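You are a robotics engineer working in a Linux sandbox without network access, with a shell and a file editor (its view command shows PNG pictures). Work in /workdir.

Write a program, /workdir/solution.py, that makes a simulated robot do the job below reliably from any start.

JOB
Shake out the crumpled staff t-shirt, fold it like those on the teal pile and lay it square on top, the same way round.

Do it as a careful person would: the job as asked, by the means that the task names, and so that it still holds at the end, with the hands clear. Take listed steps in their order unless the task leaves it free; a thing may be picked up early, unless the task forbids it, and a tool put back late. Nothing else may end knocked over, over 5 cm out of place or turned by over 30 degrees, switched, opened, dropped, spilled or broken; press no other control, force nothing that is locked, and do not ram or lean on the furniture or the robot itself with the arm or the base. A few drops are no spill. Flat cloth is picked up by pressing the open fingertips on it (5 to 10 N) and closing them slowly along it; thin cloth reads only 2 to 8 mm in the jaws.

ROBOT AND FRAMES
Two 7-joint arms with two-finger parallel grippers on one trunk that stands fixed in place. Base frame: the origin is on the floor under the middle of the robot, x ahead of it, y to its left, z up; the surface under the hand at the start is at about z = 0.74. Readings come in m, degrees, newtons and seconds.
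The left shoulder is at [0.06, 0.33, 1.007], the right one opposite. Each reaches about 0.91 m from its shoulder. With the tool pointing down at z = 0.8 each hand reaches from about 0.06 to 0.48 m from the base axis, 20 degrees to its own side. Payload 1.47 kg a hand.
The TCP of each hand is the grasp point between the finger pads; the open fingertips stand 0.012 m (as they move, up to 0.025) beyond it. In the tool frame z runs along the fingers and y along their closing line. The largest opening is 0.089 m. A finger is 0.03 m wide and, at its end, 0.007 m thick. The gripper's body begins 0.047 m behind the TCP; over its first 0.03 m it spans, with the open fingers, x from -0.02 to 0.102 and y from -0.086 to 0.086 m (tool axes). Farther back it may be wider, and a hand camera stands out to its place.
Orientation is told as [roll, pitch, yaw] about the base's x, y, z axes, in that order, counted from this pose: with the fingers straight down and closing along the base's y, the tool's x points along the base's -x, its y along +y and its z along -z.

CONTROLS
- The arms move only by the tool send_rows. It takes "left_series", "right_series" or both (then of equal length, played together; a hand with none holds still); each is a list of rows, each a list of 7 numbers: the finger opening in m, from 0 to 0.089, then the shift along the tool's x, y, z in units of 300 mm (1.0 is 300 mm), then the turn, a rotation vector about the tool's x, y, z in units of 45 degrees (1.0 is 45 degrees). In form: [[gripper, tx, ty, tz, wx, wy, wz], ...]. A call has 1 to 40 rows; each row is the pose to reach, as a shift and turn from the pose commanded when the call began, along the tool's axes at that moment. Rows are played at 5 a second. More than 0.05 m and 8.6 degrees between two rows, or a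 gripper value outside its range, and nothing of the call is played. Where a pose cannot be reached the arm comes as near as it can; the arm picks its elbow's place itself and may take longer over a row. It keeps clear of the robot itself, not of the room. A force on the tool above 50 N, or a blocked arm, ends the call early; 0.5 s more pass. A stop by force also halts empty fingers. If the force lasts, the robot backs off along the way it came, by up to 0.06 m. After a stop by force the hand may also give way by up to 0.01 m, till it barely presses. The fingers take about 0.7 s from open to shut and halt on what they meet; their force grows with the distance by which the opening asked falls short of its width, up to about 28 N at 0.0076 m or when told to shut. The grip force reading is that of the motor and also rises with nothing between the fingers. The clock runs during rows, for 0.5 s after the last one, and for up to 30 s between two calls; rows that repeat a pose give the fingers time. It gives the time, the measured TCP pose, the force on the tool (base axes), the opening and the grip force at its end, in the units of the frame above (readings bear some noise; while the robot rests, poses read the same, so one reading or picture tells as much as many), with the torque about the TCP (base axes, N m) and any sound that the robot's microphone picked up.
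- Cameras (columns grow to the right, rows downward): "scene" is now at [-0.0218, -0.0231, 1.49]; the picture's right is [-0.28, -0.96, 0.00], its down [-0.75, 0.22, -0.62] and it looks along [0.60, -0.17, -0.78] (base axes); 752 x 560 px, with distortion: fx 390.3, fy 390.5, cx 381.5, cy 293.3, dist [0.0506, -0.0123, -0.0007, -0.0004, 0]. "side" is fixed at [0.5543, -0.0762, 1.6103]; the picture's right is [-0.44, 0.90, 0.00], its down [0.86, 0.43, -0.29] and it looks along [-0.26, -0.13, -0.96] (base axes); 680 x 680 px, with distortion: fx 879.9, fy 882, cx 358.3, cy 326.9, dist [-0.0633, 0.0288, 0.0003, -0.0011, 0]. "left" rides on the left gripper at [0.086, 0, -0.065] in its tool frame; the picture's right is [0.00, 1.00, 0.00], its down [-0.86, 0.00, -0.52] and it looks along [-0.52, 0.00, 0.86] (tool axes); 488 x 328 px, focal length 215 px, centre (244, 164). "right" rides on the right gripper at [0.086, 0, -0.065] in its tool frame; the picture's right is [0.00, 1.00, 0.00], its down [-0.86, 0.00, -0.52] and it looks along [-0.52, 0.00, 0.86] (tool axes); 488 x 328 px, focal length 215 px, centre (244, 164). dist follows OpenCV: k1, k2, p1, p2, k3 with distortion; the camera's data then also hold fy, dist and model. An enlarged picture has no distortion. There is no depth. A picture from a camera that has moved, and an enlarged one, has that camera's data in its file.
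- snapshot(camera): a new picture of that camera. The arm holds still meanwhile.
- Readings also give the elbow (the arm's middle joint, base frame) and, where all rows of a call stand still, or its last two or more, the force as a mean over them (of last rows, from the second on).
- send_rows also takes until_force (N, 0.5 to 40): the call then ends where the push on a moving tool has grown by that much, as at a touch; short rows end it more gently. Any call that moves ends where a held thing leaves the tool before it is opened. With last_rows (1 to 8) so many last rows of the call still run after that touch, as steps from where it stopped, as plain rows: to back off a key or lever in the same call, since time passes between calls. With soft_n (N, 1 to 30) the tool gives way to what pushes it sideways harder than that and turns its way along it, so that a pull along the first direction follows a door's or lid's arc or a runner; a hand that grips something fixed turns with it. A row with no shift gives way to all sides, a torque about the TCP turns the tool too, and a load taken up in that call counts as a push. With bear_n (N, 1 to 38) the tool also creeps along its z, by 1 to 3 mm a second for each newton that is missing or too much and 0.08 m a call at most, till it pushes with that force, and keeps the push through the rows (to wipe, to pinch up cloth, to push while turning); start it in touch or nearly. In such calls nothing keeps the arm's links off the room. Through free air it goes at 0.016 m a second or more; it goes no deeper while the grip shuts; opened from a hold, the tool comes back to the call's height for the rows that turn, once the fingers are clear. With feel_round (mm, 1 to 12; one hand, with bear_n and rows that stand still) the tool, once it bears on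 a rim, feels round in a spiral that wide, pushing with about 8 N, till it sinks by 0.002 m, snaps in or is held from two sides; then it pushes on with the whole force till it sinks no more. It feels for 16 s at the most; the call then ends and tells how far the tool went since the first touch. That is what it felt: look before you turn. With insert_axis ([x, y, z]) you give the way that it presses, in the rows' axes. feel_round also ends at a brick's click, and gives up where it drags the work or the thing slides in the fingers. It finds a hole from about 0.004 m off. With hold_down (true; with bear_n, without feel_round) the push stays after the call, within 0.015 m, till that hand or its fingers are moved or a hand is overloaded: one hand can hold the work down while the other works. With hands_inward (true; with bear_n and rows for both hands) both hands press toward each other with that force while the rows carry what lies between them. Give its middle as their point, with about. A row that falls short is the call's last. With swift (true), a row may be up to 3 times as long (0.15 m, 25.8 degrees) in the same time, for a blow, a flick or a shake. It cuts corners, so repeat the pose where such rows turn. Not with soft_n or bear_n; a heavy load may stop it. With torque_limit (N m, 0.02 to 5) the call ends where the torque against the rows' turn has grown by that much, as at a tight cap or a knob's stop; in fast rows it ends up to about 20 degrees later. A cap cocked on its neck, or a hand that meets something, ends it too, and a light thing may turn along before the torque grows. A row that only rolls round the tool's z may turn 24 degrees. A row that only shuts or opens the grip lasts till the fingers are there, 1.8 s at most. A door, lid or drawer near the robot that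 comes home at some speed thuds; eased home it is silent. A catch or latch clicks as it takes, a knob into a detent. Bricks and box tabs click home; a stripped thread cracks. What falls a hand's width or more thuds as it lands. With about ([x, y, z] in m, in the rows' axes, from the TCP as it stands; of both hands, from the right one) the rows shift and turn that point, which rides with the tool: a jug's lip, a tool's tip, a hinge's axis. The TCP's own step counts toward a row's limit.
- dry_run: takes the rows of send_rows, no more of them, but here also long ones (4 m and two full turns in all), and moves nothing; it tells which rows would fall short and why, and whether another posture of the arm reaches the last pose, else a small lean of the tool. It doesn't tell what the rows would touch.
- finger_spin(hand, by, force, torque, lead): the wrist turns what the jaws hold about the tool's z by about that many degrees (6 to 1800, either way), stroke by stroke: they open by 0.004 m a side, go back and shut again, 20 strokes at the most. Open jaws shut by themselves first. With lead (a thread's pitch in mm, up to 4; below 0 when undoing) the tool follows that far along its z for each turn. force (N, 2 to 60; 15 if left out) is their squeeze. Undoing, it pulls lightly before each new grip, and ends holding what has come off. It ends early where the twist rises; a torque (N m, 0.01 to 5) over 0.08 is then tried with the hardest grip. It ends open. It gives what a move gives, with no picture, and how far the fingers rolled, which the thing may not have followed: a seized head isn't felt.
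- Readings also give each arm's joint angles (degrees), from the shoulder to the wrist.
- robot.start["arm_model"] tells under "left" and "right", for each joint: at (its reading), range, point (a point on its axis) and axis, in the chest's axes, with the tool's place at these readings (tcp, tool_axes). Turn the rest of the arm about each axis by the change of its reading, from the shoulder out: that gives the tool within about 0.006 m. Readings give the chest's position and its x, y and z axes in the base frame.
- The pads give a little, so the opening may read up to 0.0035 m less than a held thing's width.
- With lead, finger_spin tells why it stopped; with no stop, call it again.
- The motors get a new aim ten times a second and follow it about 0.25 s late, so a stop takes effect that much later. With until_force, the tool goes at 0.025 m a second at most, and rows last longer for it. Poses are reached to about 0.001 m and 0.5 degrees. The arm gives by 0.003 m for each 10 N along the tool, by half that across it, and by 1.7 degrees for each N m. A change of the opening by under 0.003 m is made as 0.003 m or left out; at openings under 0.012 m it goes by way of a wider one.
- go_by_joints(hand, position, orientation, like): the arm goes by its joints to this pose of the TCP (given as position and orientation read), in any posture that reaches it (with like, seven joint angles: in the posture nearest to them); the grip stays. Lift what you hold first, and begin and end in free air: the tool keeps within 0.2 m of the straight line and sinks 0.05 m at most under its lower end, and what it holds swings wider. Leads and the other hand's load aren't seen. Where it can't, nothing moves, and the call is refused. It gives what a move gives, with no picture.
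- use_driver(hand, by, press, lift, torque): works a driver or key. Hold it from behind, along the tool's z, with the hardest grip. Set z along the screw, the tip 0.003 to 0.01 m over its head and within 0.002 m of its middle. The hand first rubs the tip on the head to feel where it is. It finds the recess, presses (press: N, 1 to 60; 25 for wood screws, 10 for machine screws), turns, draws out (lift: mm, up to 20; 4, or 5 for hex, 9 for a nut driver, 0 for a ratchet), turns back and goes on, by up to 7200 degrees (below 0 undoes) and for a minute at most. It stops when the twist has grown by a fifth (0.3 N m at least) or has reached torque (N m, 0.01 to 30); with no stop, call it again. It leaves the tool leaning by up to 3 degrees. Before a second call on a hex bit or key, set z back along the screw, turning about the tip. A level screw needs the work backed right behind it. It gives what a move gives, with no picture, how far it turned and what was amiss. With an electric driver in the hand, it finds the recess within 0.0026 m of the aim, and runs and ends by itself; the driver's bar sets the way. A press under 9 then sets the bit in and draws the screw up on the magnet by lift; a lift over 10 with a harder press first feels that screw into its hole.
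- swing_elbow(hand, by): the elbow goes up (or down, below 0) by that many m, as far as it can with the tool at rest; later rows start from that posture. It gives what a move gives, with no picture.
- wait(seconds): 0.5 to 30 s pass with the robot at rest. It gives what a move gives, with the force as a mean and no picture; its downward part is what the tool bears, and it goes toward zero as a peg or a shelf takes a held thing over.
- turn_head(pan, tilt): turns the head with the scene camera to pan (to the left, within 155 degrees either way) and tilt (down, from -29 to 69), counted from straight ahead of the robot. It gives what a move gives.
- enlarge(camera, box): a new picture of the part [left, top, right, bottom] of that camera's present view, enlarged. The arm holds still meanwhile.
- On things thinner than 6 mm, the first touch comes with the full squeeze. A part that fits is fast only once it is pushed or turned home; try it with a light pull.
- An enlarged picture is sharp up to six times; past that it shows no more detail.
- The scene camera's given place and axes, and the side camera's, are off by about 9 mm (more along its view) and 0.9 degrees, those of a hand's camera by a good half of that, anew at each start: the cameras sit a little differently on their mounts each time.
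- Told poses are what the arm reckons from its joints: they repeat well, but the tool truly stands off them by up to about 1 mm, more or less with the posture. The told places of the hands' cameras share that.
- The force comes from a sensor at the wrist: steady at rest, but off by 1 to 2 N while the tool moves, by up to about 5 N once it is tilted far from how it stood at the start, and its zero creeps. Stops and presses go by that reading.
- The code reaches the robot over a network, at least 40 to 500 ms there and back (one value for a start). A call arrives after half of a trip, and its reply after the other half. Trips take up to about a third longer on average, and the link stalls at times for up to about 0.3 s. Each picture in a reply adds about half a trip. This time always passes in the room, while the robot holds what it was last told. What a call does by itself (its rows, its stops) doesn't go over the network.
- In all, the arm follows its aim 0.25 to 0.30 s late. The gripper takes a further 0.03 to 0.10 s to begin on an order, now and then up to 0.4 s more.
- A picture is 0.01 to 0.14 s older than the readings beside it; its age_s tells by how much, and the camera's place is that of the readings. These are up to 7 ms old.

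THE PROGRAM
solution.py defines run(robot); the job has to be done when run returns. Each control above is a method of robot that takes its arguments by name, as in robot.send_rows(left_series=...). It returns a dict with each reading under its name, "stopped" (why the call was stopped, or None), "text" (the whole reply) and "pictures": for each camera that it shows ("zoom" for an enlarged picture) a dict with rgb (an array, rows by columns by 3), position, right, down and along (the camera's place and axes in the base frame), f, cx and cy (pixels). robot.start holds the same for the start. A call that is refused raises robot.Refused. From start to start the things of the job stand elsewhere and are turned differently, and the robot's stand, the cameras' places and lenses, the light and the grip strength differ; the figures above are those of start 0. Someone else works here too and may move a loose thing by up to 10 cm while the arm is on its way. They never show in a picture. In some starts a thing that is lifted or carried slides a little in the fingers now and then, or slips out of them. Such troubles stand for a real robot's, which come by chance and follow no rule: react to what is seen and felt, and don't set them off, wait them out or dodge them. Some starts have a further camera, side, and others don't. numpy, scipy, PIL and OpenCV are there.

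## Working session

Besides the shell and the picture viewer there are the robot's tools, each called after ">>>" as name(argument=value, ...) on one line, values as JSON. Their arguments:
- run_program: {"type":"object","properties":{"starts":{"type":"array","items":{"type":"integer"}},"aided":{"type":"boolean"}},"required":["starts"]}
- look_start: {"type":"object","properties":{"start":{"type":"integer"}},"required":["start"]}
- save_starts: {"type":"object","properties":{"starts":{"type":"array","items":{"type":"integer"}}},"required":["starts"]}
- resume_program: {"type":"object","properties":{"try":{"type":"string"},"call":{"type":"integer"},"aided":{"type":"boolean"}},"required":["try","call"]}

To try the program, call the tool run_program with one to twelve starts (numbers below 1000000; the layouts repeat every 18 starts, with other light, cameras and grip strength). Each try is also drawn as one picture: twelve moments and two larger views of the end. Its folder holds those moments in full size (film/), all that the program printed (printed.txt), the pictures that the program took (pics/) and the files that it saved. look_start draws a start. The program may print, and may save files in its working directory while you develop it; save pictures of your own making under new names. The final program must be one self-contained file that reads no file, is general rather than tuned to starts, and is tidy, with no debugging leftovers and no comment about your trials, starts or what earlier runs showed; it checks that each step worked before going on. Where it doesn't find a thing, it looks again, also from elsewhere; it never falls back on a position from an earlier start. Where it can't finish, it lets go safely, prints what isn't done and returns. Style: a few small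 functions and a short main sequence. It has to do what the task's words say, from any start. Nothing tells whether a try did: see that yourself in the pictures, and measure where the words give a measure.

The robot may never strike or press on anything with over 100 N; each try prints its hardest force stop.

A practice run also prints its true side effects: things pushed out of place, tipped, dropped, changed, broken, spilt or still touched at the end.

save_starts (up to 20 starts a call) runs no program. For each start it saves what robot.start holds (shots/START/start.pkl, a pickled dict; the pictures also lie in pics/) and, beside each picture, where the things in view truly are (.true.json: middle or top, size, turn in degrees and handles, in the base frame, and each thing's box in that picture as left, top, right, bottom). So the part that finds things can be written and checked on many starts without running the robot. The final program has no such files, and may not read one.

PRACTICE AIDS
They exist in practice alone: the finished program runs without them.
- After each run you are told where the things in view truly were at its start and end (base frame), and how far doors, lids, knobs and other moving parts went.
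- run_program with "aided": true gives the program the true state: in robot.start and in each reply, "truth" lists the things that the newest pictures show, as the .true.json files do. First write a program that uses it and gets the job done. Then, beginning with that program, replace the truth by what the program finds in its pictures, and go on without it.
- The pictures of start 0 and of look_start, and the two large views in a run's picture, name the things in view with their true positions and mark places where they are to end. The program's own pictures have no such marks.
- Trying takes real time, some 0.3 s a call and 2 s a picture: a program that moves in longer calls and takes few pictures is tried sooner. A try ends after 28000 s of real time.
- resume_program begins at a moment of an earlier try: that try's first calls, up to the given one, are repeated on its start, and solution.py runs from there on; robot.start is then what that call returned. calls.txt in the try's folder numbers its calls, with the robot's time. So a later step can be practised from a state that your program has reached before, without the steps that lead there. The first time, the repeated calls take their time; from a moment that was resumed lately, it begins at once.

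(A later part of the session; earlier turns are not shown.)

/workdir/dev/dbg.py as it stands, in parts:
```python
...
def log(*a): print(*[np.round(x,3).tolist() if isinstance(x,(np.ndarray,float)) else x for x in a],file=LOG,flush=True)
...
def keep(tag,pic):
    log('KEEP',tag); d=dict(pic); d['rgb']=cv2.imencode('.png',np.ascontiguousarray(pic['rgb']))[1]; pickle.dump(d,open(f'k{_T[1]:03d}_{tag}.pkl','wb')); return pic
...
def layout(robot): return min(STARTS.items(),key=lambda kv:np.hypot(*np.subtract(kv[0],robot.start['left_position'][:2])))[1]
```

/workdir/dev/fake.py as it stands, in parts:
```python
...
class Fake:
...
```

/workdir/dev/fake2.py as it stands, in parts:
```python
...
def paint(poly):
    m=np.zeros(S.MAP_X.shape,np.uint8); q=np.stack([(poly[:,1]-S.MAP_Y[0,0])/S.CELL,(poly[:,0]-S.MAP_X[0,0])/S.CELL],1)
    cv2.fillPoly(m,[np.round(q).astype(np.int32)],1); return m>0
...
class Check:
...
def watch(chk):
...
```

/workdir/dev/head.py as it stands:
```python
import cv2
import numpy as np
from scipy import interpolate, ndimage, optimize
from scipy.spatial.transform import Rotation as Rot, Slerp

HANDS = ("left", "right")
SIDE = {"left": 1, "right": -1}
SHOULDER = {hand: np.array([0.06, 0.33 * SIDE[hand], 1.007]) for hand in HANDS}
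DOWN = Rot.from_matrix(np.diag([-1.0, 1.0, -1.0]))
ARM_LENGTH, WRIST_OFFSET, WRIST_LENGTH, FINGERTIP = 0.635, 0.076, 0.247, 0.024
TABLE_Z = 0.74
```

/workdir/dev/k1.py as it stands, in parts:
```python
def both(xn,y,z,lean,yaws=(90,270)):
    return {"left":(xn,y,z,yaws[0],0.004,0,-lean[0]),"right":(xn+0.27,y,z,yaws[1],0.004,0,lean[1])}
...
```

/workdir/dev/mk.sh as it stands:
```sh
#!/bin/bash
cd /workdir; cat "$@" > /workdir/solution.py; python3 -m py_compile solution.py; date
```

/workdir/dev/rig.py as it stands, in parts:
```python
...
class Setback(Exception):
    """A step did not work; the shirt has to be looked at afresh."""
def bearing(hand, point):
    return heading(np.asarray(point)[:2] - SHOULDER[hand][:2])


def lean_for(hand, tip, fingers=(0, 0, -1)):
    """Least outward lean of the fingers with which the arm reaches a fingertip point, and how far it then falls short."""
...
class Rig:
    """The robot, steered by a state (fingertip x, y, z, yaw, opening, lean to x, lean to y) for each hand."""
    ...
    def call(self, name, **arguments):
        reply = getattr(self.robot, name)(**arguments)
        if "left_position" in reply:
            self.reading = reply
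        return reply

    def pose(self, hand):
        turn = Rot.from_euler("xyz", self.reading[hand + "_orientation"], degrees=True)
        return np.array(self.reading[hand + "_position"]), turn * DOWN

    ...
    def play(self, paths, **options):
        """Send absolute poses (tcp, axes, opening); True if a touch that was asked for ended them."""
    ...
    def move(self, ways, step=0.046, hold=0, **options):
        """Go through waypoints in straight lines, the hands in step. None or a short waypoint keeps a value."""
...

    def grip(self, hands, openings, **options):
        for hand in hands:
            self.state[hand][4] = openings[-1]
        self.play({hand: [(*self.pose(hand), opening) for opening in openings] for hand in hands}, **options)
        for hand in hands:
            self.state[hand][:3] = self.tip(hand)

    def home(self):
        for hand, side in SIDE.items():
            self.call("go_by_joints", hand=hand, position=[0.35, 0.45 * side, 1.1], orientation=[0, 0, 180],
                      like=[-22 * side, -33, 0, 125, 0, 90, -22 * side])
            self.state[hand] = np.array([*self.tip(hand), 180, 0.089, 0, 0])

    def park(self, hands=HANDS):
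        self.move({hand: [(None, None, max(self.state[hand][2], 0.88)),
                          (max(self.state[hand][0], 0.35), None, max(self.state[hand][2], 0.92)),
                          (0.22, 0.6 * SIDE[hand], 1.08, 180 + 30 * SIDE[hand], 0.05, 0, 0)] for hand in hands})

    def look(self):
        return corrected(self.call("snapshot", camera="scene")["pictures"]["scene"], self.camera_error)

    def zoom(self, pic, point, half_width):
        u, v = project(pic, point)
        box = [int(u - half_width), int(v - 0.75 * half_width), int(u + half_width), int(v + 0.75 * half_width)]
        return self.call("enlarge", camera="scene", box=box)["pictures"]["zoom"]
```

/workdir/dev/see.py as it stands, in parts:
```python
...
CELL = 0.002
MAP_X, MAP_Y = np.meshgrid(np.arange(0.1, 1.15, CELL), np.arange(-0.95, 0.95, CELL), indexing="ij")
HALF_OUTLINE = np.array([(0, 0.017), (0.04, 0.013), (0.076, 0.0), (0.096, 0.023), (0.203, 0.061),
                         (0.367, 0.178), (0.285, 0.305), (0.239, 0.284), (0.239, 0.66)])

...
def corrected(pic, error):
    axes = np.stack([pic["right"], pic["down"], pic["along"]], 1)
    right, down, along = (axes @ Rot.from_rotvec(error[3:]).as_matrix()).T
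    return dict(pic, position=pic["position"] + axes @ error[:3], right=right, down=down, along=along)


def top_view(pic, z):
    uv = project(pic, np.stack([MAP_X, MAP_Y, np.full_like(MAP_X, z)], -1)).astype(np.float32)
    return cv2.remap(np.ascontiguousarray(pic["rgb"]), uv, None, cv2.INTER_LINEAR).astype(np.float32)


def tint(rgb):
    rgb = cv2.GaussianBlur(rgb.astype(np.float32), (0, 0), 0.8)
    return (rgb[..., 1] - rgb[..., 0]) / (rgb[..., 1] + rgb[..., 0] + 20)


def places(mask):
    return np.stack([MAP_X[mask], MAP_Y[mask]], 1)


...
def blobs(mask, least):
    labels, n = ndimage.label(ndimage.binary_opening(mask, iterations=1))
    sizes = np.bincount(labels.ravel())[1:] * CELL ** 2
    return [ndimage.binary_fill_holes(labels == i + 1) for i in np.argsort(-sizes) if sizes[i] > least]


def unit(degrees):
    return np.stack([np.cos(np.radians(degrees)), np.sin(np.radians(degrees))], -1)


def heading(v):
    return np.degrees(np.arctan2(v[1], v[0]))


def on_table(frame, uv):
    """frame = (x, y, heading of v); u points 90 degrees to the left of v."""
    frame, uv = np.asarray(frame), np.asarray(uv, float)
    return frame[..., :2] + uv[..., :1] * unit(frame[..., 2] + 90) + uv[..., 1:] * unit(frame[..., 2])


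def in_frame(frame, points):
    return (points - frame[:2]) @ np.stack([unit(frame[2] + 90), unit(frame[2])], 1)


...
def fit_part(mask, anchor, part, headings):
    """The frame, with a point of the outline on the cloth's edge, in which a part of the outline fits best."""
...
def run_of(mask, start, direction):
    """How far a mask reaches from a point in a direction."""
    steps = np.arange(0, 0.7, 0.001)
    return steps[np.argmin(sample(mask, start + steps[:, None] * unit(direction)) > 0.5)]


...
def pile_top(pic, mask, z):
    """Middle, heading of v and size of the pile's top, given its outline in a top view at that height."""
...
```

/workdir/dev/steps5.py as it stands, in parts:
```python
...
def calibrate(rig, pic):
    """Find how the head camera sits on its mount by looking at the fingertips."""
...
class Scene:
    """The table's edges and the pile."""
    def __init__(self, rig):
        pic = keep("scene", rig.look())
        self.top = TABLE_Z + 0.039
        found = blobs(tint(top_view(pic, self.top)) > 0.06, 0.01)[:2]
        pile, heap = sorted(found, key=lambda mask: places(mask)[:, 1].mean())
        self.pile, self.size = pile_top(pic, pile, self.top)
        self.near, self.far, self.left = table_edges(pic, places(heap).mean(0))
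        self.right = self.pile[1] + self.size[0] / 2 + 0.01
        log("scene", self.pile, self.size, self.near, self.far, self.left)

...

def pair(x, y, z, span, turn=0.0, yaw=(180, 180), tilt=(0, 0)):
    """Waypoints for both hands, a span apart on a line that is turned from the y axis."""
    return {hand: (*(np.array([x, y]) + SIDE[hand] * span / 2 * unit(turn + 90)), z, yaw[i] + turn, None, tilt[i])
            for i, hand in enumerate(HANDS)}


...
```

```bash
cd /workdir && sed -i 's/(0.239, 0.284), (0.239, 0.66)\])/(0.239, 0.284), (0.239, 0.68)])/' dev/see.py && python3 - <<'E'
s=open('/workdir/dev/steps5.py').read()
head=s[:s.index("def pair(")]
body='''def pair(x, y, z, span, turn=0.0, yaw=(180, 180), lean=0):
    """Waypoints for both hands, a span apart on a line that is turned from the y axis."""
    return {hand: (*(np.array([x, y]) + SIDE[hand] * span / 2 * unit(turn + 90)), z, yaw[i] + turn, None, lean, 0)
            for i, hand in enumerate(HANDS)}


def together(rig, *pairs, **options):
    return rig.move({hand: [both[hand] for both in pairs] for hand in HANDS}, **options)


def jaw_yaw(hand, point, closing):
    """Yaw whose jaws close along the given heading, or across the lean where the tool has to lean."""
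    middle = 180 + bearing(hand, point)
    if lean_for(hand, np.array([*point, TABLE_Z]))[0].magnitude() > 0.03:
        return middle
    return middle + (closing - middle) % 180 - 90


def pinch(rig, spots, width=0.05, z=TABLE_Z + 0.012, force=7, sweep=None):
    """spots: for each hand (point, yaw, lean to x, lean to y)."""
    rig.move({hand: [(*point, z + 0.08, yaw, width, *lean), (None, None, z)] for hand, (point, yaw, *lean) in spots.items()})
    if sweep is None:
        rig.grip(spots, [width] * 4 + [width * 0.66, width * 0.33, 0], bear_n=force)
    else:
        rig.grip(spots, [width] * 5 + list(np.linspace(width, 0, 7)[1:]) + [0, 0], sweep, bear_n=force)


def loose_tip(mask):
    disc = cv2.getStructuringElement(cv2.MORPH_ELLIPSE, (41, 41))
    core = cv2.morphologyEx(mask.astype(np.uint8), cv2.MORPH_OPEN, disc) > 0
    return places(mask)[np.argmax(ndimage.distance_transform_edt(~core)[mask])]


def tip_spot(hand, mask, tip, depth=0.022):
    """Where and how to pinch just inside a tip of the cloth."""
    points = places(mask)
    tip = points[np.argmin(np.linalg.norm(points - tip, axis=1))]
    inward = points[np.linalg.norm(points - tip, axis=1) < 0.05].mean(0) - tip
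    point = tip + depth * inward / np.linalg.norm(inward)
    return point, jaw_yaw(hand, point, heading(inward) + 90), 0, 0


def draw_out(rig, scene, mask, tip):
    """Hang the shirt from one tip, lay it out as a rope and take its other end."""
    pinch(rig, {"left": tip_spot("left", mask, tip)})
    high = np.array([max(scene.near + 0.15, 0.42), scene.right + 0.17, 1.53])
    while lean_for("left", high)[1] > -0.01:
        high[1] += 0.01
    x, y, z = high
    rig.move({"left": [(None, None, 0.95), (x, y + 0.2, 1.3, 180), high]})
    rig.move({"left": [(x, y + 0.02, z - 0.07), high] * 2}, step=0.08, swift=True, hold=3)
    rig.move({"left": [(x, y + 0.1, z - 0.07), (x, y + 0.68, 0.9)]})
    mask, _ = scene.cloth(keep("rope", rig.look()))
    points = places(mask)
    pinch(rig, {"right": tip_spot("right", mask, points[np.argmax(np.linalg.norm(points - rig.tip("left")[:2], axis=1))])})


def shake_out(rig, scene):
    """Stretch the shirt between the hands, shake it and lay it down by drawing it away over the table."""
    x, y, z = max(scene.near + 0.18, 0.42), scene.right + 0.43, TABLE_Z + 0.55
    span = min(rig.span() - 0.02, 0.7)
    rig.move({hand: [(None, None, 0.9), pair(x, y, z, span)[hand]] for hand in HANDS})
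    together(rig, pair(x, y, z, 0.82), until_force=3.5)
    span = rig.span() - 0.015
    log("span", span)
    together(rig, *[pair(x + dx, y, z + dx / 2, span - 0.02) for dx in (0.06, -0.06) * 2 + (0,)], step=0.14, swift=True)
    end = min(scene.far - 0.09, 0.85)
    start = max(end - 0.58, 0.26)
    together(rig, pair(start, y, z - 0.005, span), pair(start + 0.14, y, z - 0.08, span),
             pair(end - 0.04, y, TABLE_Z + 0.06, span, lean=30), pair(end, y, TABLE_Z + 0.018, span, lean=30))
    rig.grip(HANDS, [0.06])
    rig.park()


def spread(rig, scene):
    """Work the shirt until its body lies flat with the hem near; gives the frame of the body."""
    for attempt in range(4):
        mask, _ = scene.cloth(keep("lay", rig.look()))
        if mask.sum() * CELL ** 2 < 0.11:
            draw_out(rig, scene, mask, loose_tip(mask))
        else:
            frame, gap = fit_part(mask, 0.68, V > 0.47, range(150, 211, 3))
            seam = max(0.11 + run_of(~mask, on_table(frame, (u, 0.57)), frame[2] + 180) for u in (0.254, -0.254))
            log("hem", frame, gap, seam)
            if gap < 0.008:
                return np.r_[on_table(frame, (0, 0 if seam > 0.39 else 0.41 - seam)), frame[2]]
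            frame, gap = fit_part(mask, 0.017, (V < 0.17) & (abs(U) < 0.13), range(0, 360, 5))
            log("collar", frame, gap)
            points = places(mask)
            draw_out(rig, scene, mask, on_table(frame, (-0.3, 0.31)) if gap < 0.01 else points[np.argmax(points[:, 1])])
        shake_out(rig, scene)
    raise Setback("the shirt does not come to lie flat")


def fold_in_half(rig, scene, frame, P):
    """Lift the shirt by its side seams at half length and lay it down doubled, the collar far and on top."""
    yaw, turn = (270, 90), frame[2] - 180
    left, right = on_table(frame, [(-0.22, P["mid"]), (0.22, P["mid"])])
    pinch(rig, {"left": (left, yaw[0] + turn, 0, 0), "right": (right, yaw[1] + turn, 0, 0)}, width=0.04)
    span, (x, y) = rig.span() + 0.004, (left + right) / 2
    fold, aim = max(scene.near + 0.02, 0.3), scene.work[1] + 0.45
    together(rig, pair(x, y, TABLE_Z + 0.1, span, turn, yaw), pair(0.6, aim, TABLE_Z + 0.45, span, 0, yaw))
    together(rig, *[pair(0.6 + dx, aim, TABLE_Z + 0.45 + dx / 2, span - 0.01, 0, yaw) for dx in (0.04, -0.04) * P["shakes"] + (0,)],
             step=0.1, swift=True, hold=3)
    keep("hang", rig.look())
    together(rig, pair(fold + 0.45, aim, TABLE_Z + 0.39, span, 0, yaw), pair(fold + 0.25, aim, TABLE_Z + 0.27, span, 0, yaw),
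             pair(fold + 0.05, aim, TABLE_Z + 0.05, span, 0, yaw), pair(fold + 0.015, aim, TABLE_Z + 0.015, span, 0, yaw), step=0.04)
    rig.grip(HANDS, [0.04])
    rig.park()
    log("half target", fold, aim)


def slide_pile(rig, scene, goal):
    """Push the pile sideways with the right hand's open fingers."""
    way = goal - scene.pile[:2]
    side = np.sign(way[1])
    way[0] = np.clip(way[0], -0.15 * abs(way[1]), 0.15 * abs(way[1]))
    step = way / abs(way[1])
    touch = scene.pile[:2] + (0.012, 0) - (scene.size[0] / 2 + 0.025) * step
    start = touch - 0.03 * step
    z = TABLE_Z - 0.005 + 0.04 * lean_for("right", np.r_[start, TABLE_Z])[0].magnitude()
    rig.move({"right": [(*start, 0.9, 180 - 90 * side, 0.089, 0, 0), (None, None, z)]})
    rig.move({"right": [touch + way]}, step=0.025)
    rig.move({"right": [touch + way - 0.02 * step, (None, None, 0.9)]})
    rig.park(["right"])
    scene.pile[:2] += way


def find_pile(rig, scene, tag):
    pic = keep(tag, rig.look())
    teal = (tint(top_view(pic, scene.top)) > 0.06) & (abs(MAP_Y - scene.pile[1]) < scene.size[0] / 2 + 0.025)
    scene.pile, size = pile_top(pic, blobs(teal, 0.01)[0], scene.top)
    scene.right = scene.pile[1] + scene.size[0] / 2 + 0.01
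    log("pile", scene.pile, size)
    return pic


def side_line(scene, pic):
    """The ends of the line along which the doubled shirt's right side is to be folded under."""
    mask, printed = scene.cloth(pic, TABLE_Z + 0.006)
    inner = printed & ndimage.binary_erosion(mask, iterations=10)
    log("print", inner.sum())
    middle = np.median(places(inner), axis=0) if inner.sum() > 20 else places(mask).mean(0)
    across = np.linspace(-0.15, 0.15, 16)
    reach = np.array([run_of(mask, middle + (0, y), 180) for y in across])
    frame = np.r_[middle, 180 + np.degrees(np.arctan(np.median(reach[8:] - reach[:8]) / (across[8] - across[0])))]
    point = on_table(frame, (scene.size[0] / 2 + 0.004, 0))
    ends = [point + run_of(mask, point, frame[2] + turn) * unit(frame[2] + turn) for turn in (0, 180)]
    log("line", frame, *ends)
    return ends


def fold_sides(rig, scene, ends, P):
    """Hang the doubled shirt from that line and drape it on the pile so that both sides come to lie under the middle."""
    along = heading(ends[1] - ends[0])
    width, inward = P["w"], unit(along)
    near, far = ends[0] + (P["bite"] - width / 2) * inward, ends[1] - (P["bite"] - width / 2) * inward
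    tilt = P["tilt"]
    aside = next(a for a in range(0, 46, 3) if a == 45 or lean_for(
        "right", np.r_[far, TABLE_Z], Rot.from_rotvec([a, tilt, 0], degrees=True).apply([0, 0, -1]))[0].magnitude() < 0.02)
    log("aside", aside)
    spin = P.get("spin", 0)
    pinch(rig, {"left": (near, 90 + spin + along, tilt, 0), "right": (far, 270 - spin + along, -tilt, aside)}, width, TABLE_Z + 0.016, P["f"],
          {"left": P["shift"] * inward, "right": -P["shift"] * inward})
    span, inset = rig.span(), (rig.tip("left")[:2] - ends[0]) @ inward
    rig.move({hand: [(None, None, TABLE_Z + 0.06)] for hand in HANDS}, step=0.025)
    for hand in HANDS:
        keep("cam" + hand, rig.call("snapshot", camera=hand)["pictures"][hand])
    half, v = scene.size[0] / 2 + 0.004, scene.size[1] / 2 - inset

    def at(u, height, left, right):
        return {"left": (*on_table(scene.pile, (u, v)), scene.top + height, scene.pile[2] - 90 + spin, None, 0, -left),
                "right": (*on_table(scene.pile, (u, v - span)), scene.top + height, scene.pile[2] + 90 - spin, None, 0, right)}
    u = in_frame(scene.pile, near)[0]
    together(rig, at(u - 0.08, 0.25, 15, 25), at(u, 0.53, 30, 30))
    if P["shakes2"]:
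        together(rig, *[at(u + du, 0.53 - du / 2, 30, 30) for du in (0.04, -0.04) * 2 + (0,)], step=0.1, swift=True, hold=3)
    keep("hang2", rig.look())
    together(rig, at(0.08, 0.51, 55, 60), step=0.035, hold=3)
    lead = P["lead"]
    together(rig, at(-0.053 - lead / 2, 0.362, 40, 45), at(-half - lead, 0.265, 30, 30), at(half - 0.06, 0.07, 30, 15),
             at(half - 0.015, 0.025, 30, 10), step=0.025)
    rig.grip(HANDS, [0.045])
    rig.move({hand: [(None, None, scene.top + 0.1), (None, scene.pile[1] + 0.1 + 0.1 * SIDE[hand], 1.0)] for hand in HANDS})
    rig.park(["left"])
    rig.park(["right"])
'''
head=head.replace('''        log("scene",''','''        self.home = self.pile.copy()
        self.work = np.array([np.clip(self.pile[0], 0.45, 0.56), np.interp(self.pile[0], [0.41, 0.61], [-0.18, -0.25])])
        log("scene",''')
open('/workdir/dev/steps.py','w').write(head+body)
r=open('/workdir/dev/rig.py').read()
r=r.replace('''    def grip(self, hands, openings, **options):
        for hand in hands:
            self.state[hand][4] = openings[-1]
        self.play({hand: [(*self.pose(hand), opening) for opening in openings] for hand in hands}, **options)
''','''    def grip(self, hands, openings, sweep=None, **options):
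        """Work the fingers; with sweep, each hand moves along it so that one finger stays in place."""
        paths = {}
        for hand in hands:
            (tcp, axes), shift = self.pose(hand), np.r_[sweep[hand], 0] if sweep else 0
            paths[hand] = [(tcp + shift * (openings[0] - opening) / 2, axes, opening) for opening in openings]
            self.state[hand][4] = openings[-1]
        self.play(paths, **options)
''')
open('/workdir/dev/rig.py','w').write(r)
E
cat > dev/e6.py <<'E'
def run(robot):
    g=Rig(robot); k=layout(robot); i=[5,4,1,11,6,16,3,2,13,9,8,12].index(k)
    t=[(0,0,.03,.05,7),(0,1,.03,.05,7),(6,0,.03,.05,7),(6,1,.03,.05,7),(12,1,.03,.05,7),(6,1,.045,.06,7),(20,0,.03,.05,7),(6,0,.045,.06,10),(0,0,.047,.06,11),(6,1,.022,.035,7),(0,1,.04,.055,12),(0,0,.035,.05,10)][i]
    P=dict(zip(('tilt','shift','bite','w','f'),t),mid=0.36,shakes=(1,2,0)[i%3],shakes2=i%2,lead=0.05)
    if i==8: P['spin']=90
    log(P)
    try:
        g.home(); g.call('turn_head',pan=0,tilt=56); calibrate(g,g.look()); g.park()
        sc=Scene(g)
        fr=spread(g,sc); fold_in_half(g,sc,fr,P); keep('half',g.look())
        slide_pile(g,sc,sc.work); pic=find_pile(g,sc,'pushed')
        fold_sides(g,sc,side_line(sc,pic),P)
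        pic=keep('done',g.look()); keep('dz',corrected(g.zoom(pic,[*sc.pile[:2],sc.top],115),g.camera_error))
        slide_pile(g,sc,sc.home[:2]); keep('end',g.look())
    except Exception as e:
        log(traceback.format_exc()); print('EXC',repr(e)[:150]); keep('exc',g.look())
E
dev/mk.sh dev/head.py dev/see.py dev/rig.py dev/steps.py dev/dbg.py dev/e6.py
cat > /tmp/w/t.py <<'E'
exec(open('/workdir/dev/fake2.py').read())
for k in [5,6,16,3,2,13,9,8,12]:
    r=fake.Fake(k); px,py=S.PILE[k]; chk=Check(); old=watch(chk); S.Rig.wall=px+0.465
    S.calibrate=lambda g,p: None
    def init(s,rig):
        s.top=0.779; s.pile=np.array([px-0.015,py,180.]); s.size=np.array([0.264,0.335]); s.near,s.far,s.left=px-0.23,px+0.47,py+1.024; s.right=py+0.142
        s.home=s.pile.copy(); s.work=np.array([np.clip(s.pile[0],0.45,0.56),np.interp(s.pile[0],[0.41,0.61],[-0.18,-0.25])]); global SC; SC=s
    S.Scene.__init__=init
    S.find_pile=lambda g,s,t: g.look()
    xe=px-0.235; yc=py+0.572; end=min(xe+0.61,0.85)
    def rect(fr,w,l): return S.on_table(np.array(fr),[(-w,-l),(w,-l),(w,l),(-w,l)])
    def seq():
        yield rect([xe+0.25,py+0.48,0],0.12,0.12); yield rect([xe+0.2,yc,0],0.3,0.06)
        sh=S.on_table(np.array([end+0.19,yc,180]),S.EDGE); sh[:,0]=np.minimum(sh[:,0],end+0.02); yield sh
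        yield rect([max(xe+0.025,0.3)+0.16,SC.work[1]+0.45,180],0.24,0.16)
    it=seq()
    def cloth(s,pic,z=0): m=paint(next(it)); return m,m
    S.Scene.cloth=cloth
    S.run(r); S.Rig.play=old; print(k,r.r['clock'],{a:round(float(v),3) for a,v in chk.w.items() if v<0.01},[l for l in open('log.txt') if 'aside' in l][-1:])
E
cd /tmp/w && python3 t.py
```

```text
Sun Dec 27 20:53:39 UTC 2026
5 128.7 {('base', 'draw_out'): -0.005, ('base', 'fold_in_half'): 0.0, ('base', 'fold_sides'): -0.005} ['aside 3\n']
6 122.9 {('base', 'draw_out'): -0.002, ('base', 'fold_in_half'): 0.0, ('base', 'fold_sides'): -0.007} ['aside 21\n']
16 129.4 {('base', 'draw_out'): 0.002, ('base', 'fold_in_half'): 0.0, ('base', 'fold_sides'): -0.001} ['aside 9\n']
3 129.9 {('base', 'draw_out'): 0.008, ('base', 'fold_in_half'): 0.002, ('base', 'fold_sides'): -0.01} ['aside 33\n']
2 133.0 {('base', 'draw_out'): 0.005, ('base', 'fold_in_half'): 0.002, ('base', 'fold_sides'): -0.003} ['aside 6\n']
13 128.1 {('base', 'fold_in_half'): 0.003, ('base', 'fold_sides'): 0.005} ['aside 0\n']
9 132.6 {('base', 'fold_in_half'): 0.003, ('base', 'fold_sides'): -0.001} ['aside 9\n']
8 132.3 {} ['aside 12\n']
12 133.4 {} ['aside 36\n']
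```

```bash
cd /workdir && python3 - <<'E'
s=open('dev/steps.py').read()
s=s.replace('''    rig.move({hand: [(*point, z + 0.08, yaw, width, *lean), (None, None, z)] for hand, (point, yaw, *lean) in spots.items()})
''','''    rig.move({hand: [(max(point[0], 0.36), point[1], z + 0.1, yaw, width, *lean), (*point, z + 0.04), (None, None, z)]
              for hand, (point, yaw, *lean) in spots.items()})
''').replace("scene.work[1] + 0.45","scene.work[1] + 0.44")
open('dev/steps.py','w').write(s)
E
dev/mk.sh dev/head.py dev/see.py dev/rig.py dev/steps.py dev/dbg.py dev/e6.py; cd /tmp/w && python3 t.py
```

```text
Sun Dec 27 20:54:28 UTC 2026
5 129.1 {('base', 'draw_out'): 0.004, ('base', 'fold_in_half'): 0.001, ('base', 'fold_sides'): 0.006} ['aside 3\n']
6 123.7 {('base', 'draw_out'): 0.003, ('base', 'fold_in_half'): 0.001, ('base', 'fold_sides'): 0.006} ['aside 21\n']
16 130.2 {('base', 'fold_in_half'): 0.001, ('base', 'fold_sides'): 0.006} ['aside 9\n']
3 130.5 {('base', 'draw_out'): 0.008, ('base', 'fold_in_half'): 0.003, ('base', 'fold_sides'): 0.005} ['aside 33\n']
2 133.6 {('base', 'draw_out'): 0.005, ('base', 'fold_in_half'): 0.003, ('base', 'fold_sides'): 0.005} ['aside 6\n']
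13 128.5 {('base', 'fold_in_half'): 0.004, ('base', 'fold_sides'): 0.007} ['aside 0\n']
9 133.2 {('base', 'fold_in_half'): 0.004, ('base', 'fold_sides'): 0.009} ['aside 9\n']
8 132.9 {} ['aside 12\n']
12 134.2 {} ['aside 36\n']
```

>>> run_program(starts=[5,4,1,11,6,16,3,2,13,9,8,12], aided=true)

```text
start 5: the program ran to its end; ended at 186 s after 62 calls; force stops 0; side effects: none; picture: runs/010_start5/film.png
truly, at the start (base frame, m): teal staff t-shirt middle [0.495, 0.028, 0.782], its own corners (two of the hem, then the upper outer ends) [[0.47, 0.086, 0.742], [0.404, 0.037, 0.741], [0.528, -0.036, 0.741], [0.401, 0.15, 0.741]], the middle of its top edge [0.522, 0.031, 0.748], 13% lying open; folded teal t-shirt middle [0.425, -0.424, 0.769], turned -89.0 degrees; folded teal t-shirt middle [0.431, -0.432, 0.749], turned -91.0 degrees
truly, at the end (base frame, m): teal staff t-shirt middle [0.378, -0.425, 0.789], its own corners (two of the hem, then the upper outer ends) [[0.244, -0.569, 0.774], [0.225, -0.301, 0.748], [0.468, -0.398, 0.797], [0.502, -0.461, 0.78]], the middle of its top edge [0.627, -0.432, 0.766], 36% lying open; folded teal t-shirt middle [0.428, -0.428, 0.769], turned -90.0 degrees; folded teal t-shirt middle [0.436, -0.427, 0.749], turned -91.0 degrees

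start 4: the program ran to its end; ended at 187 s after 63 calls; force stops 0; side effects: none; picture: runs/010_start4/film.png
truly, at the start (base frame, m): teal staff t-shirt middle [0.467, 0.002, 0.782], its own corners (two of the hem, then the upper outer ends) [[0.433, 0.055, 0.742], [0.376, -0.005, 0.741], [0.511, -0.056, 0.741], [0.354, 0.105, 0.741]], the middle of its top edge [0.494, 0.009, 0.748], 13% lying open; folded teal t-shirt middle [0.425, -0.424, 0.769], turned -89.0 degrees; folded teal t-shirt middle [0.431, -0.432, 0.749], turned -91.0 degrees
truly, at the end (base frame, m): teal staff t-shirt middle [0.348, -0.412, 0.794], its own corners (two of the hem, then the upper outer ends) [[0.352, -0.499, 0.781], [0.195, -0.33, 0.75], [0.446, -0.393, 0.792], [0.443, -0.475, 0.78]], the middle of its top edge [0.579, -0.407, 0.781], 31% lying open; folded teal t-shirt middle [0.42, -0.43, 0.769], turned -90.0 degrees; folded teal t-shirt middle [0.428, -0.427, 0.749], turned -91.0 degrees

start 1: the program ran to its end; ended at 147 s after 45 calls; force stops 0; side effects: shirt pile was pushed out of place; staff shirt is still touched; picture: runs/010_start1/film.png
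truly, at the start (base frame, m): teal staff t-shirt middle [0.449, 0.064, 0.782], its own corners (two of the hem, then the upper outer ends) [[0.41, 0.113, 0.742], [0.36, 0.048, 0.741], [0.498, 0.011, 0.741], [0.326, 0.156, 0.741]], the middle of its top edge [0.475, 0.074, 0.748], 13% lying open; folded teal t-shirt middle [0.425, -0.424, 0.769], turned -89.0 degrees; folded teal t-shirt middle [0.431, -0.432, 0.749], turned -91.0 degrees
truly, at the end (base frame, m): teal staff t-shirt middle [0.466, 0.259, 0.748], its own corners (two of the hem, then the upper outer ends) [[0.558, 0.496, 0.756], [0.524, 0.048, 0.752], [0.483, 0.007, 0.745], [0.505, 0.493, 0.741]], the middle of its top edge [0.66, 0.255, 0.742], 51% lying open; folded teal t-shirt middle [0.451, -0.178, 0.769], turned -88.0 degrees; folded teal t-shirt middle [0.456, -0.18, 0.749], turned -90.0 degrees
EXC Setback('the right hand holds no cloth')

start 11: the program ran to its end; ended at 174 s after 63 calls; force stops 0; side effects: none; picture: runs/010_start11/film.png
truly, at the start (base frame, m): teal staff t-shirt middle [0.472, -0.066, 0.782], its own corners (two of the hem, then the upper outer ends) [[0.471, -0.003, 0.742], [0.391, -0.024, 0.741], [0.479, -0.137, 0.741], [0.43, 0.082, 0.741]], the middle of its top edge [0.499, -0.073, 0.748], 13% lying open; folded teal t-shirt middle [0.425, -0.524, 0.769], turned -89.0 degrees; folded teal t-shirt middle [0.431, -0.532, 0.749], turned -91.0 degrees
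truly, at the end (base frame, m): teal staff t-shirt middle [0.355, -0.514, 0.794], its own corners (two of the hem, then the upper outer ends) [[0.289, -0.634, 0.781], [0.202, -0.422, 0.777], [0.425, -0.502, 0.801], [0.489, -0.566, 0.78]], the middle of its top edge [0.583, -0.519, 0.781], 31% lying open; folded teal t-shirt middle [0.428, -0.528, 0.769], turned -90.0 degrees; folded teal t-shirt middle [0.437, -0.527, 0.749], turned -91.0 degrees

start 6: the program ran to its end; ended at 183 s after 62 calls; force stops 0; side effects: none; picture: runs/010_start6/film.png
truly, at the start (base frame, m): teal staff t-shirt middle [0.416, 0.263, 0.782], its own corners (two of the hem, then the upper outer ends) [[0.39, 0.321, 0.742], [0.325, 0.269, 0.741], [0.451, 0.2, 0.741], [0.319, 0.382, 0.741]], the middle of its top edge [0.444, 0.267, 0.748], 13% lying open; folded teal t-shirt middle [0.425, -0.224, 0.769], turned -89.0 degrees; folded teal t-shirt middle [0.431, -0.232, 0.749], turned -91.0 degrees
truly, at the end (base frame, m): teal staff t-shirt middle [0.349, -0.21, 0.794], its own corners (two of the hem, then the upper outer ends) [[0.306, -0.304, 0.781], [0.208, -0.137, 0.776], [0.447, -0.19, 0.784], [0.43, -0.268, 0.78]], the middle of its top edge [0.571, -0.203, 0.781], 31% lying open

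start 16: the program ran to its end; ended at 293 s after 73 calls; force stops 0; side effects: none; picture: runs/010_start16/film.png
truly, at the start (base frame, m): teal staff t-shirt middle [0.493, 0.122, 0.782], its own corners (two of the hem, then the upper outer ends) [[0.459, 0.175, 0.742], [0.402, 0.115, 0.741], [0.536, 0.064, 0.741], [0.38, 0.226, 0.741]], the middle of its top edge [0.52, 0.129, 0.748], 13% lying open; folded teal t-shirt middle [0.425, -0.324, 0.769], turned -89.0 degrees
truly, at the end (base frame, m): teal staff t-shirt middle [0.659, 0.323, 0.754], its own corners (two of the hem, then the upper outer ends) [[0.837, 0.029, 0.764], [0.806, 0.14, 0.752], [0.539, 0.484, 0.785], [0.529, 0.268, 0.741]], the middle of its top edge [0.545, 0.398, 0.77], 46% lying open
EXC Setback('the shirt does not come to lie flat')

start 3: the program ran to its end; ended at 195 s after 62 calls; force stops 0; side effects: none; picture: runs/010_start3/film.png
truly, at the start (base frame, m): teal staff t-shirt middle [0.511, -0.049, 0.782], its own corners (two of the hem, then the upper outer ends) [[0.499, 0.013, 0.742], [0.424, -0.022, 0.741], [0.53, -0.119, 0.741], [0.445, 0.089, 0.741]], the middle of its top edge [0.539, -0.052, 0.748], 13% lying open; folded teal t-shirt middle [0.475, -0.474, 0.769], turned -89.0 degrees; folded teal t-shirt middle [0.481, -0.482, 0.749], turned -91.0 degrees
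truly, at the end (base frame, m): teal staff t-shirt middle [0.408, -0.468, 0.789], its own corners (two of the hem, then the upper outer ends) [[0.272, -0.587, 0.763], [0.267, -0.33, 0.757], [0.505, -0.425, 0.805], [0.514, -0.52, 0.78]], the middle of its top edge [0.651, -0.487, 0.78], 35% lying open; folded teal t-shirt middle [0.468, -0.478, 0.769], turned -91.0 degrees; folded teal t-shirt middle [0.476, -0.478, 0.749], turned -91.0 degrees

start 2: the program ran to its end; ended at 135 s after 44 calls; force stops 0; side effects: shirt pile was pushed out of place; picture: runs/010_start2/film.png
truly, at the start (base frame, m): teal staff t-shirt middle [0.503, -0.037, 0.782], its own corners (two of the hem, then the upper outer ends) [[0.492, 0.025, 0.742], [0.417, -0.007, 0.741], [0.52, -0.107, 0.741], [0.44, 0.103, 0.741]], the middle of its top edge [0.53, -0.041, 0.748], 13% lying open; folded teal t-shirt middle [0.475, -0.524, 0.769], turned -89.0 degrees; folded teal t-shirt middle [0.481, -0.532, 0.749], turned -91.0 degrees
truly, at the end (base frame, m): teal staff t-shirt middle [0.468, 0.241, 0.748], its own corners (two of the hem, then the upper outer ends) [[0.522, 0.48, 0.742], [0.558, 0.027, 0.742], [0.552, 0.007, 0.741], [0.552, 0.472, 0.741]], the middle of its top edge [0.665, 0.235, 0.742], 51% lying open; folded teal t-shirt middle [0.472, -0.193, 0.769], turned -88.0 degrees; folded teal t-shirt middle [0.477, -0.195, 0.749], turned -90.0 degrees
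EXC Setback('the left hand fell short')

start 13: the program ran to its end; ended at 133 s after 44 calls; force stops 0; side effects: shirt pile was pushed out of place; picture: runs/010_start13/film.png
truly, at the start (base frame, m): teal staff t-shirt middle [0.557, -0.032, 0.782], its own corners (two of the hem, then the upper outer ends) [[0.527, 0.024, 0.742], [0.466, -0.033, 0.741], [0.597, -0.092, 0.741], [0.451, 0.079, 0.741]], the middle of its top edge [0.584, -0.026, 0.748], 13% lying open; folded teal t-shirt middle [0.525, -0.474, 0.769], turned -89.0 degrees; folded teal t-shirt middle [0.531, -0.482, 0.749], turned -91.0 degrees
truly, at the end (base frame, m): teal staff t-shirt middle [0.488, 0.223, 0.748], its own corners (two of the hem, then the upper outer ends) [[0.542, 0.461, 0.742], [0.547, 0.018, 0.754], [0.532, -0.024, 0.741], [0.581, 0.436, 0.756]], the middle of its top edge [0.68, 0.222, 0.742], 50% lying open; folded teal t-shirt middle [0.525, -0.209, 0.769], turned -87.0 degrees; folded teal t-shirt middle [0.53, -0.211, 0.749], turned -90.0 degrees
EXC Setback('the left hand fell short')

start 9: the program ran to its end; ended at 52 s after 22 calls; force stops 0; side effects: staff shirt is still touched; picture: runs/010_start9/film.png
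truly, at the start (base frame, m): teal staff t-shirt middle [0.536, -0.155, 0.782], its own corners (two of the hem, then the upper outer ends) [[0.505, -0.101, 0.742], [0.445, -0.158, 0.741], [0.577, -0.215, 0.741], [0.429, -0.046, 0.741]], the middle of its top edge [0.563, -0.15, 0.748], 13% lying open; folded teal t-shirt middle [0.525, -0.524, 0.769], turned -89.0 degrees; folded teal t-shirt middle [0.531, -0.532, 0.749], turned -91.0 degrees
truly, at the end (base frame, m): teal staff t-shirt middle [0.475, 0.163, 0.778], its own corners (two of the hem, then the upper outer ends) [[0.428, 0.052, 0.768], [0.452, -0.075, 0.742], [0.49, -0.027, 0.746], [0.432, 0.468, 0.894]], the middle of its top edge [0.414, 0.169, 0.77], 22% lying open
EXC Setback('the right hand holds no cloth')

start 8: the program ran to its end; ended at 132 s after 44 calls; force stops 0; side effects: shirt pile was pushed out of place; picture: runs/010_start8/film.png
truly, at the start (base frame, m): teal staff t-shirt middle [0.634, -0.169, 0.782], its own corners (two of the hem, then the upper outer ends) [[0.621, -0.107, 0.742], [0.547, -0.143, 0.741], [0.655, -0.238, 0.741], [0.565, -0.032, 0.741]], the middle of its top edge [0.662, -0.172, 0.748], 13% lying open; folded teal t-shirt middle [0.575, -0.574, 0.769], turned -89.0 degrees; folded teal t-shirt middle [0.581, -0.582, 0.749], turned -91.0 degrees
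truly, at the end (base frame, m): teal staff t-shirt middle [0.533, 0.209, 0.743], its own corners (two of the hem, then the upper outer ends) [[0.633, 0.434, 0.742], [0.602, -0.006, 0.742], [0.571, -0.047, 0.741], [0.595, 0.455, 0.634]], the middle of its top edge [0.733, 0.208, 0.742], 51% lying open; folded teal t-shirt middle [0.569, -0.225, 0.769], turned -87.0 degrees; folded teal t-shirt middle [0.573, -0.227, 0.749], turned -89.0 degrees
EXC Setback('the left hand fell short')

start 12: the program ran to its end; ended at 125 s after 41 calls; force stops 0; side effects: shirt pile was pushed out of place; shirt pile was pushed out of place; picture: runs/010_start12/film.png
truly, at the start (base frame, m): teal staff t-shirt middle [0.654, -0.165, 0.782], its own corners (two of the hem, then the upper outer ends) [[0.649, -0.102, 0.742], [0.57, -0.128, 0.741], [0.664, -0.236, 0.741], [0.604, -0.02, 0.741]], the middle of its top edge [0.68, -0.171, 0.748], 13% lying open; folded teal t-shirt middle [0.625, -0.624, 0.769], turned -89.0 degrees
truly, at the end (base frame, m): teal staff t-shirt middle [0.585, 0.188, 0.74], its own corners (two of the hem, then the upper outer ends) [[0.699, 0.4, 0.703], [0.681, -0.006, 0.741], [0.619, -0.062, 0.75], [0.645, 0.412, 0.612]], the middle of its top edge [0.781, 0.182, 0.742], 50% lying open; folded teal t-shirt middle [0.614, -0.423, 0.749], turned -90.0 degrees; folded teal t-shirt middle [0.591, -0.248, 0.765], turned -90.0 degrees
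EXC Setback('stopped in row 4 (right hand): the held thing left the tool; the commanded pose is now the measured one')
```

```bash
cd /workdir && python3 dev/kv.py 010 "[5,4,1,11,6,3,2,13,8,12]" half,pushed,done "res=0.0034,w=0.85,x0=0.15,x1=0.9,cols=2"
```

```text
(no output)
```

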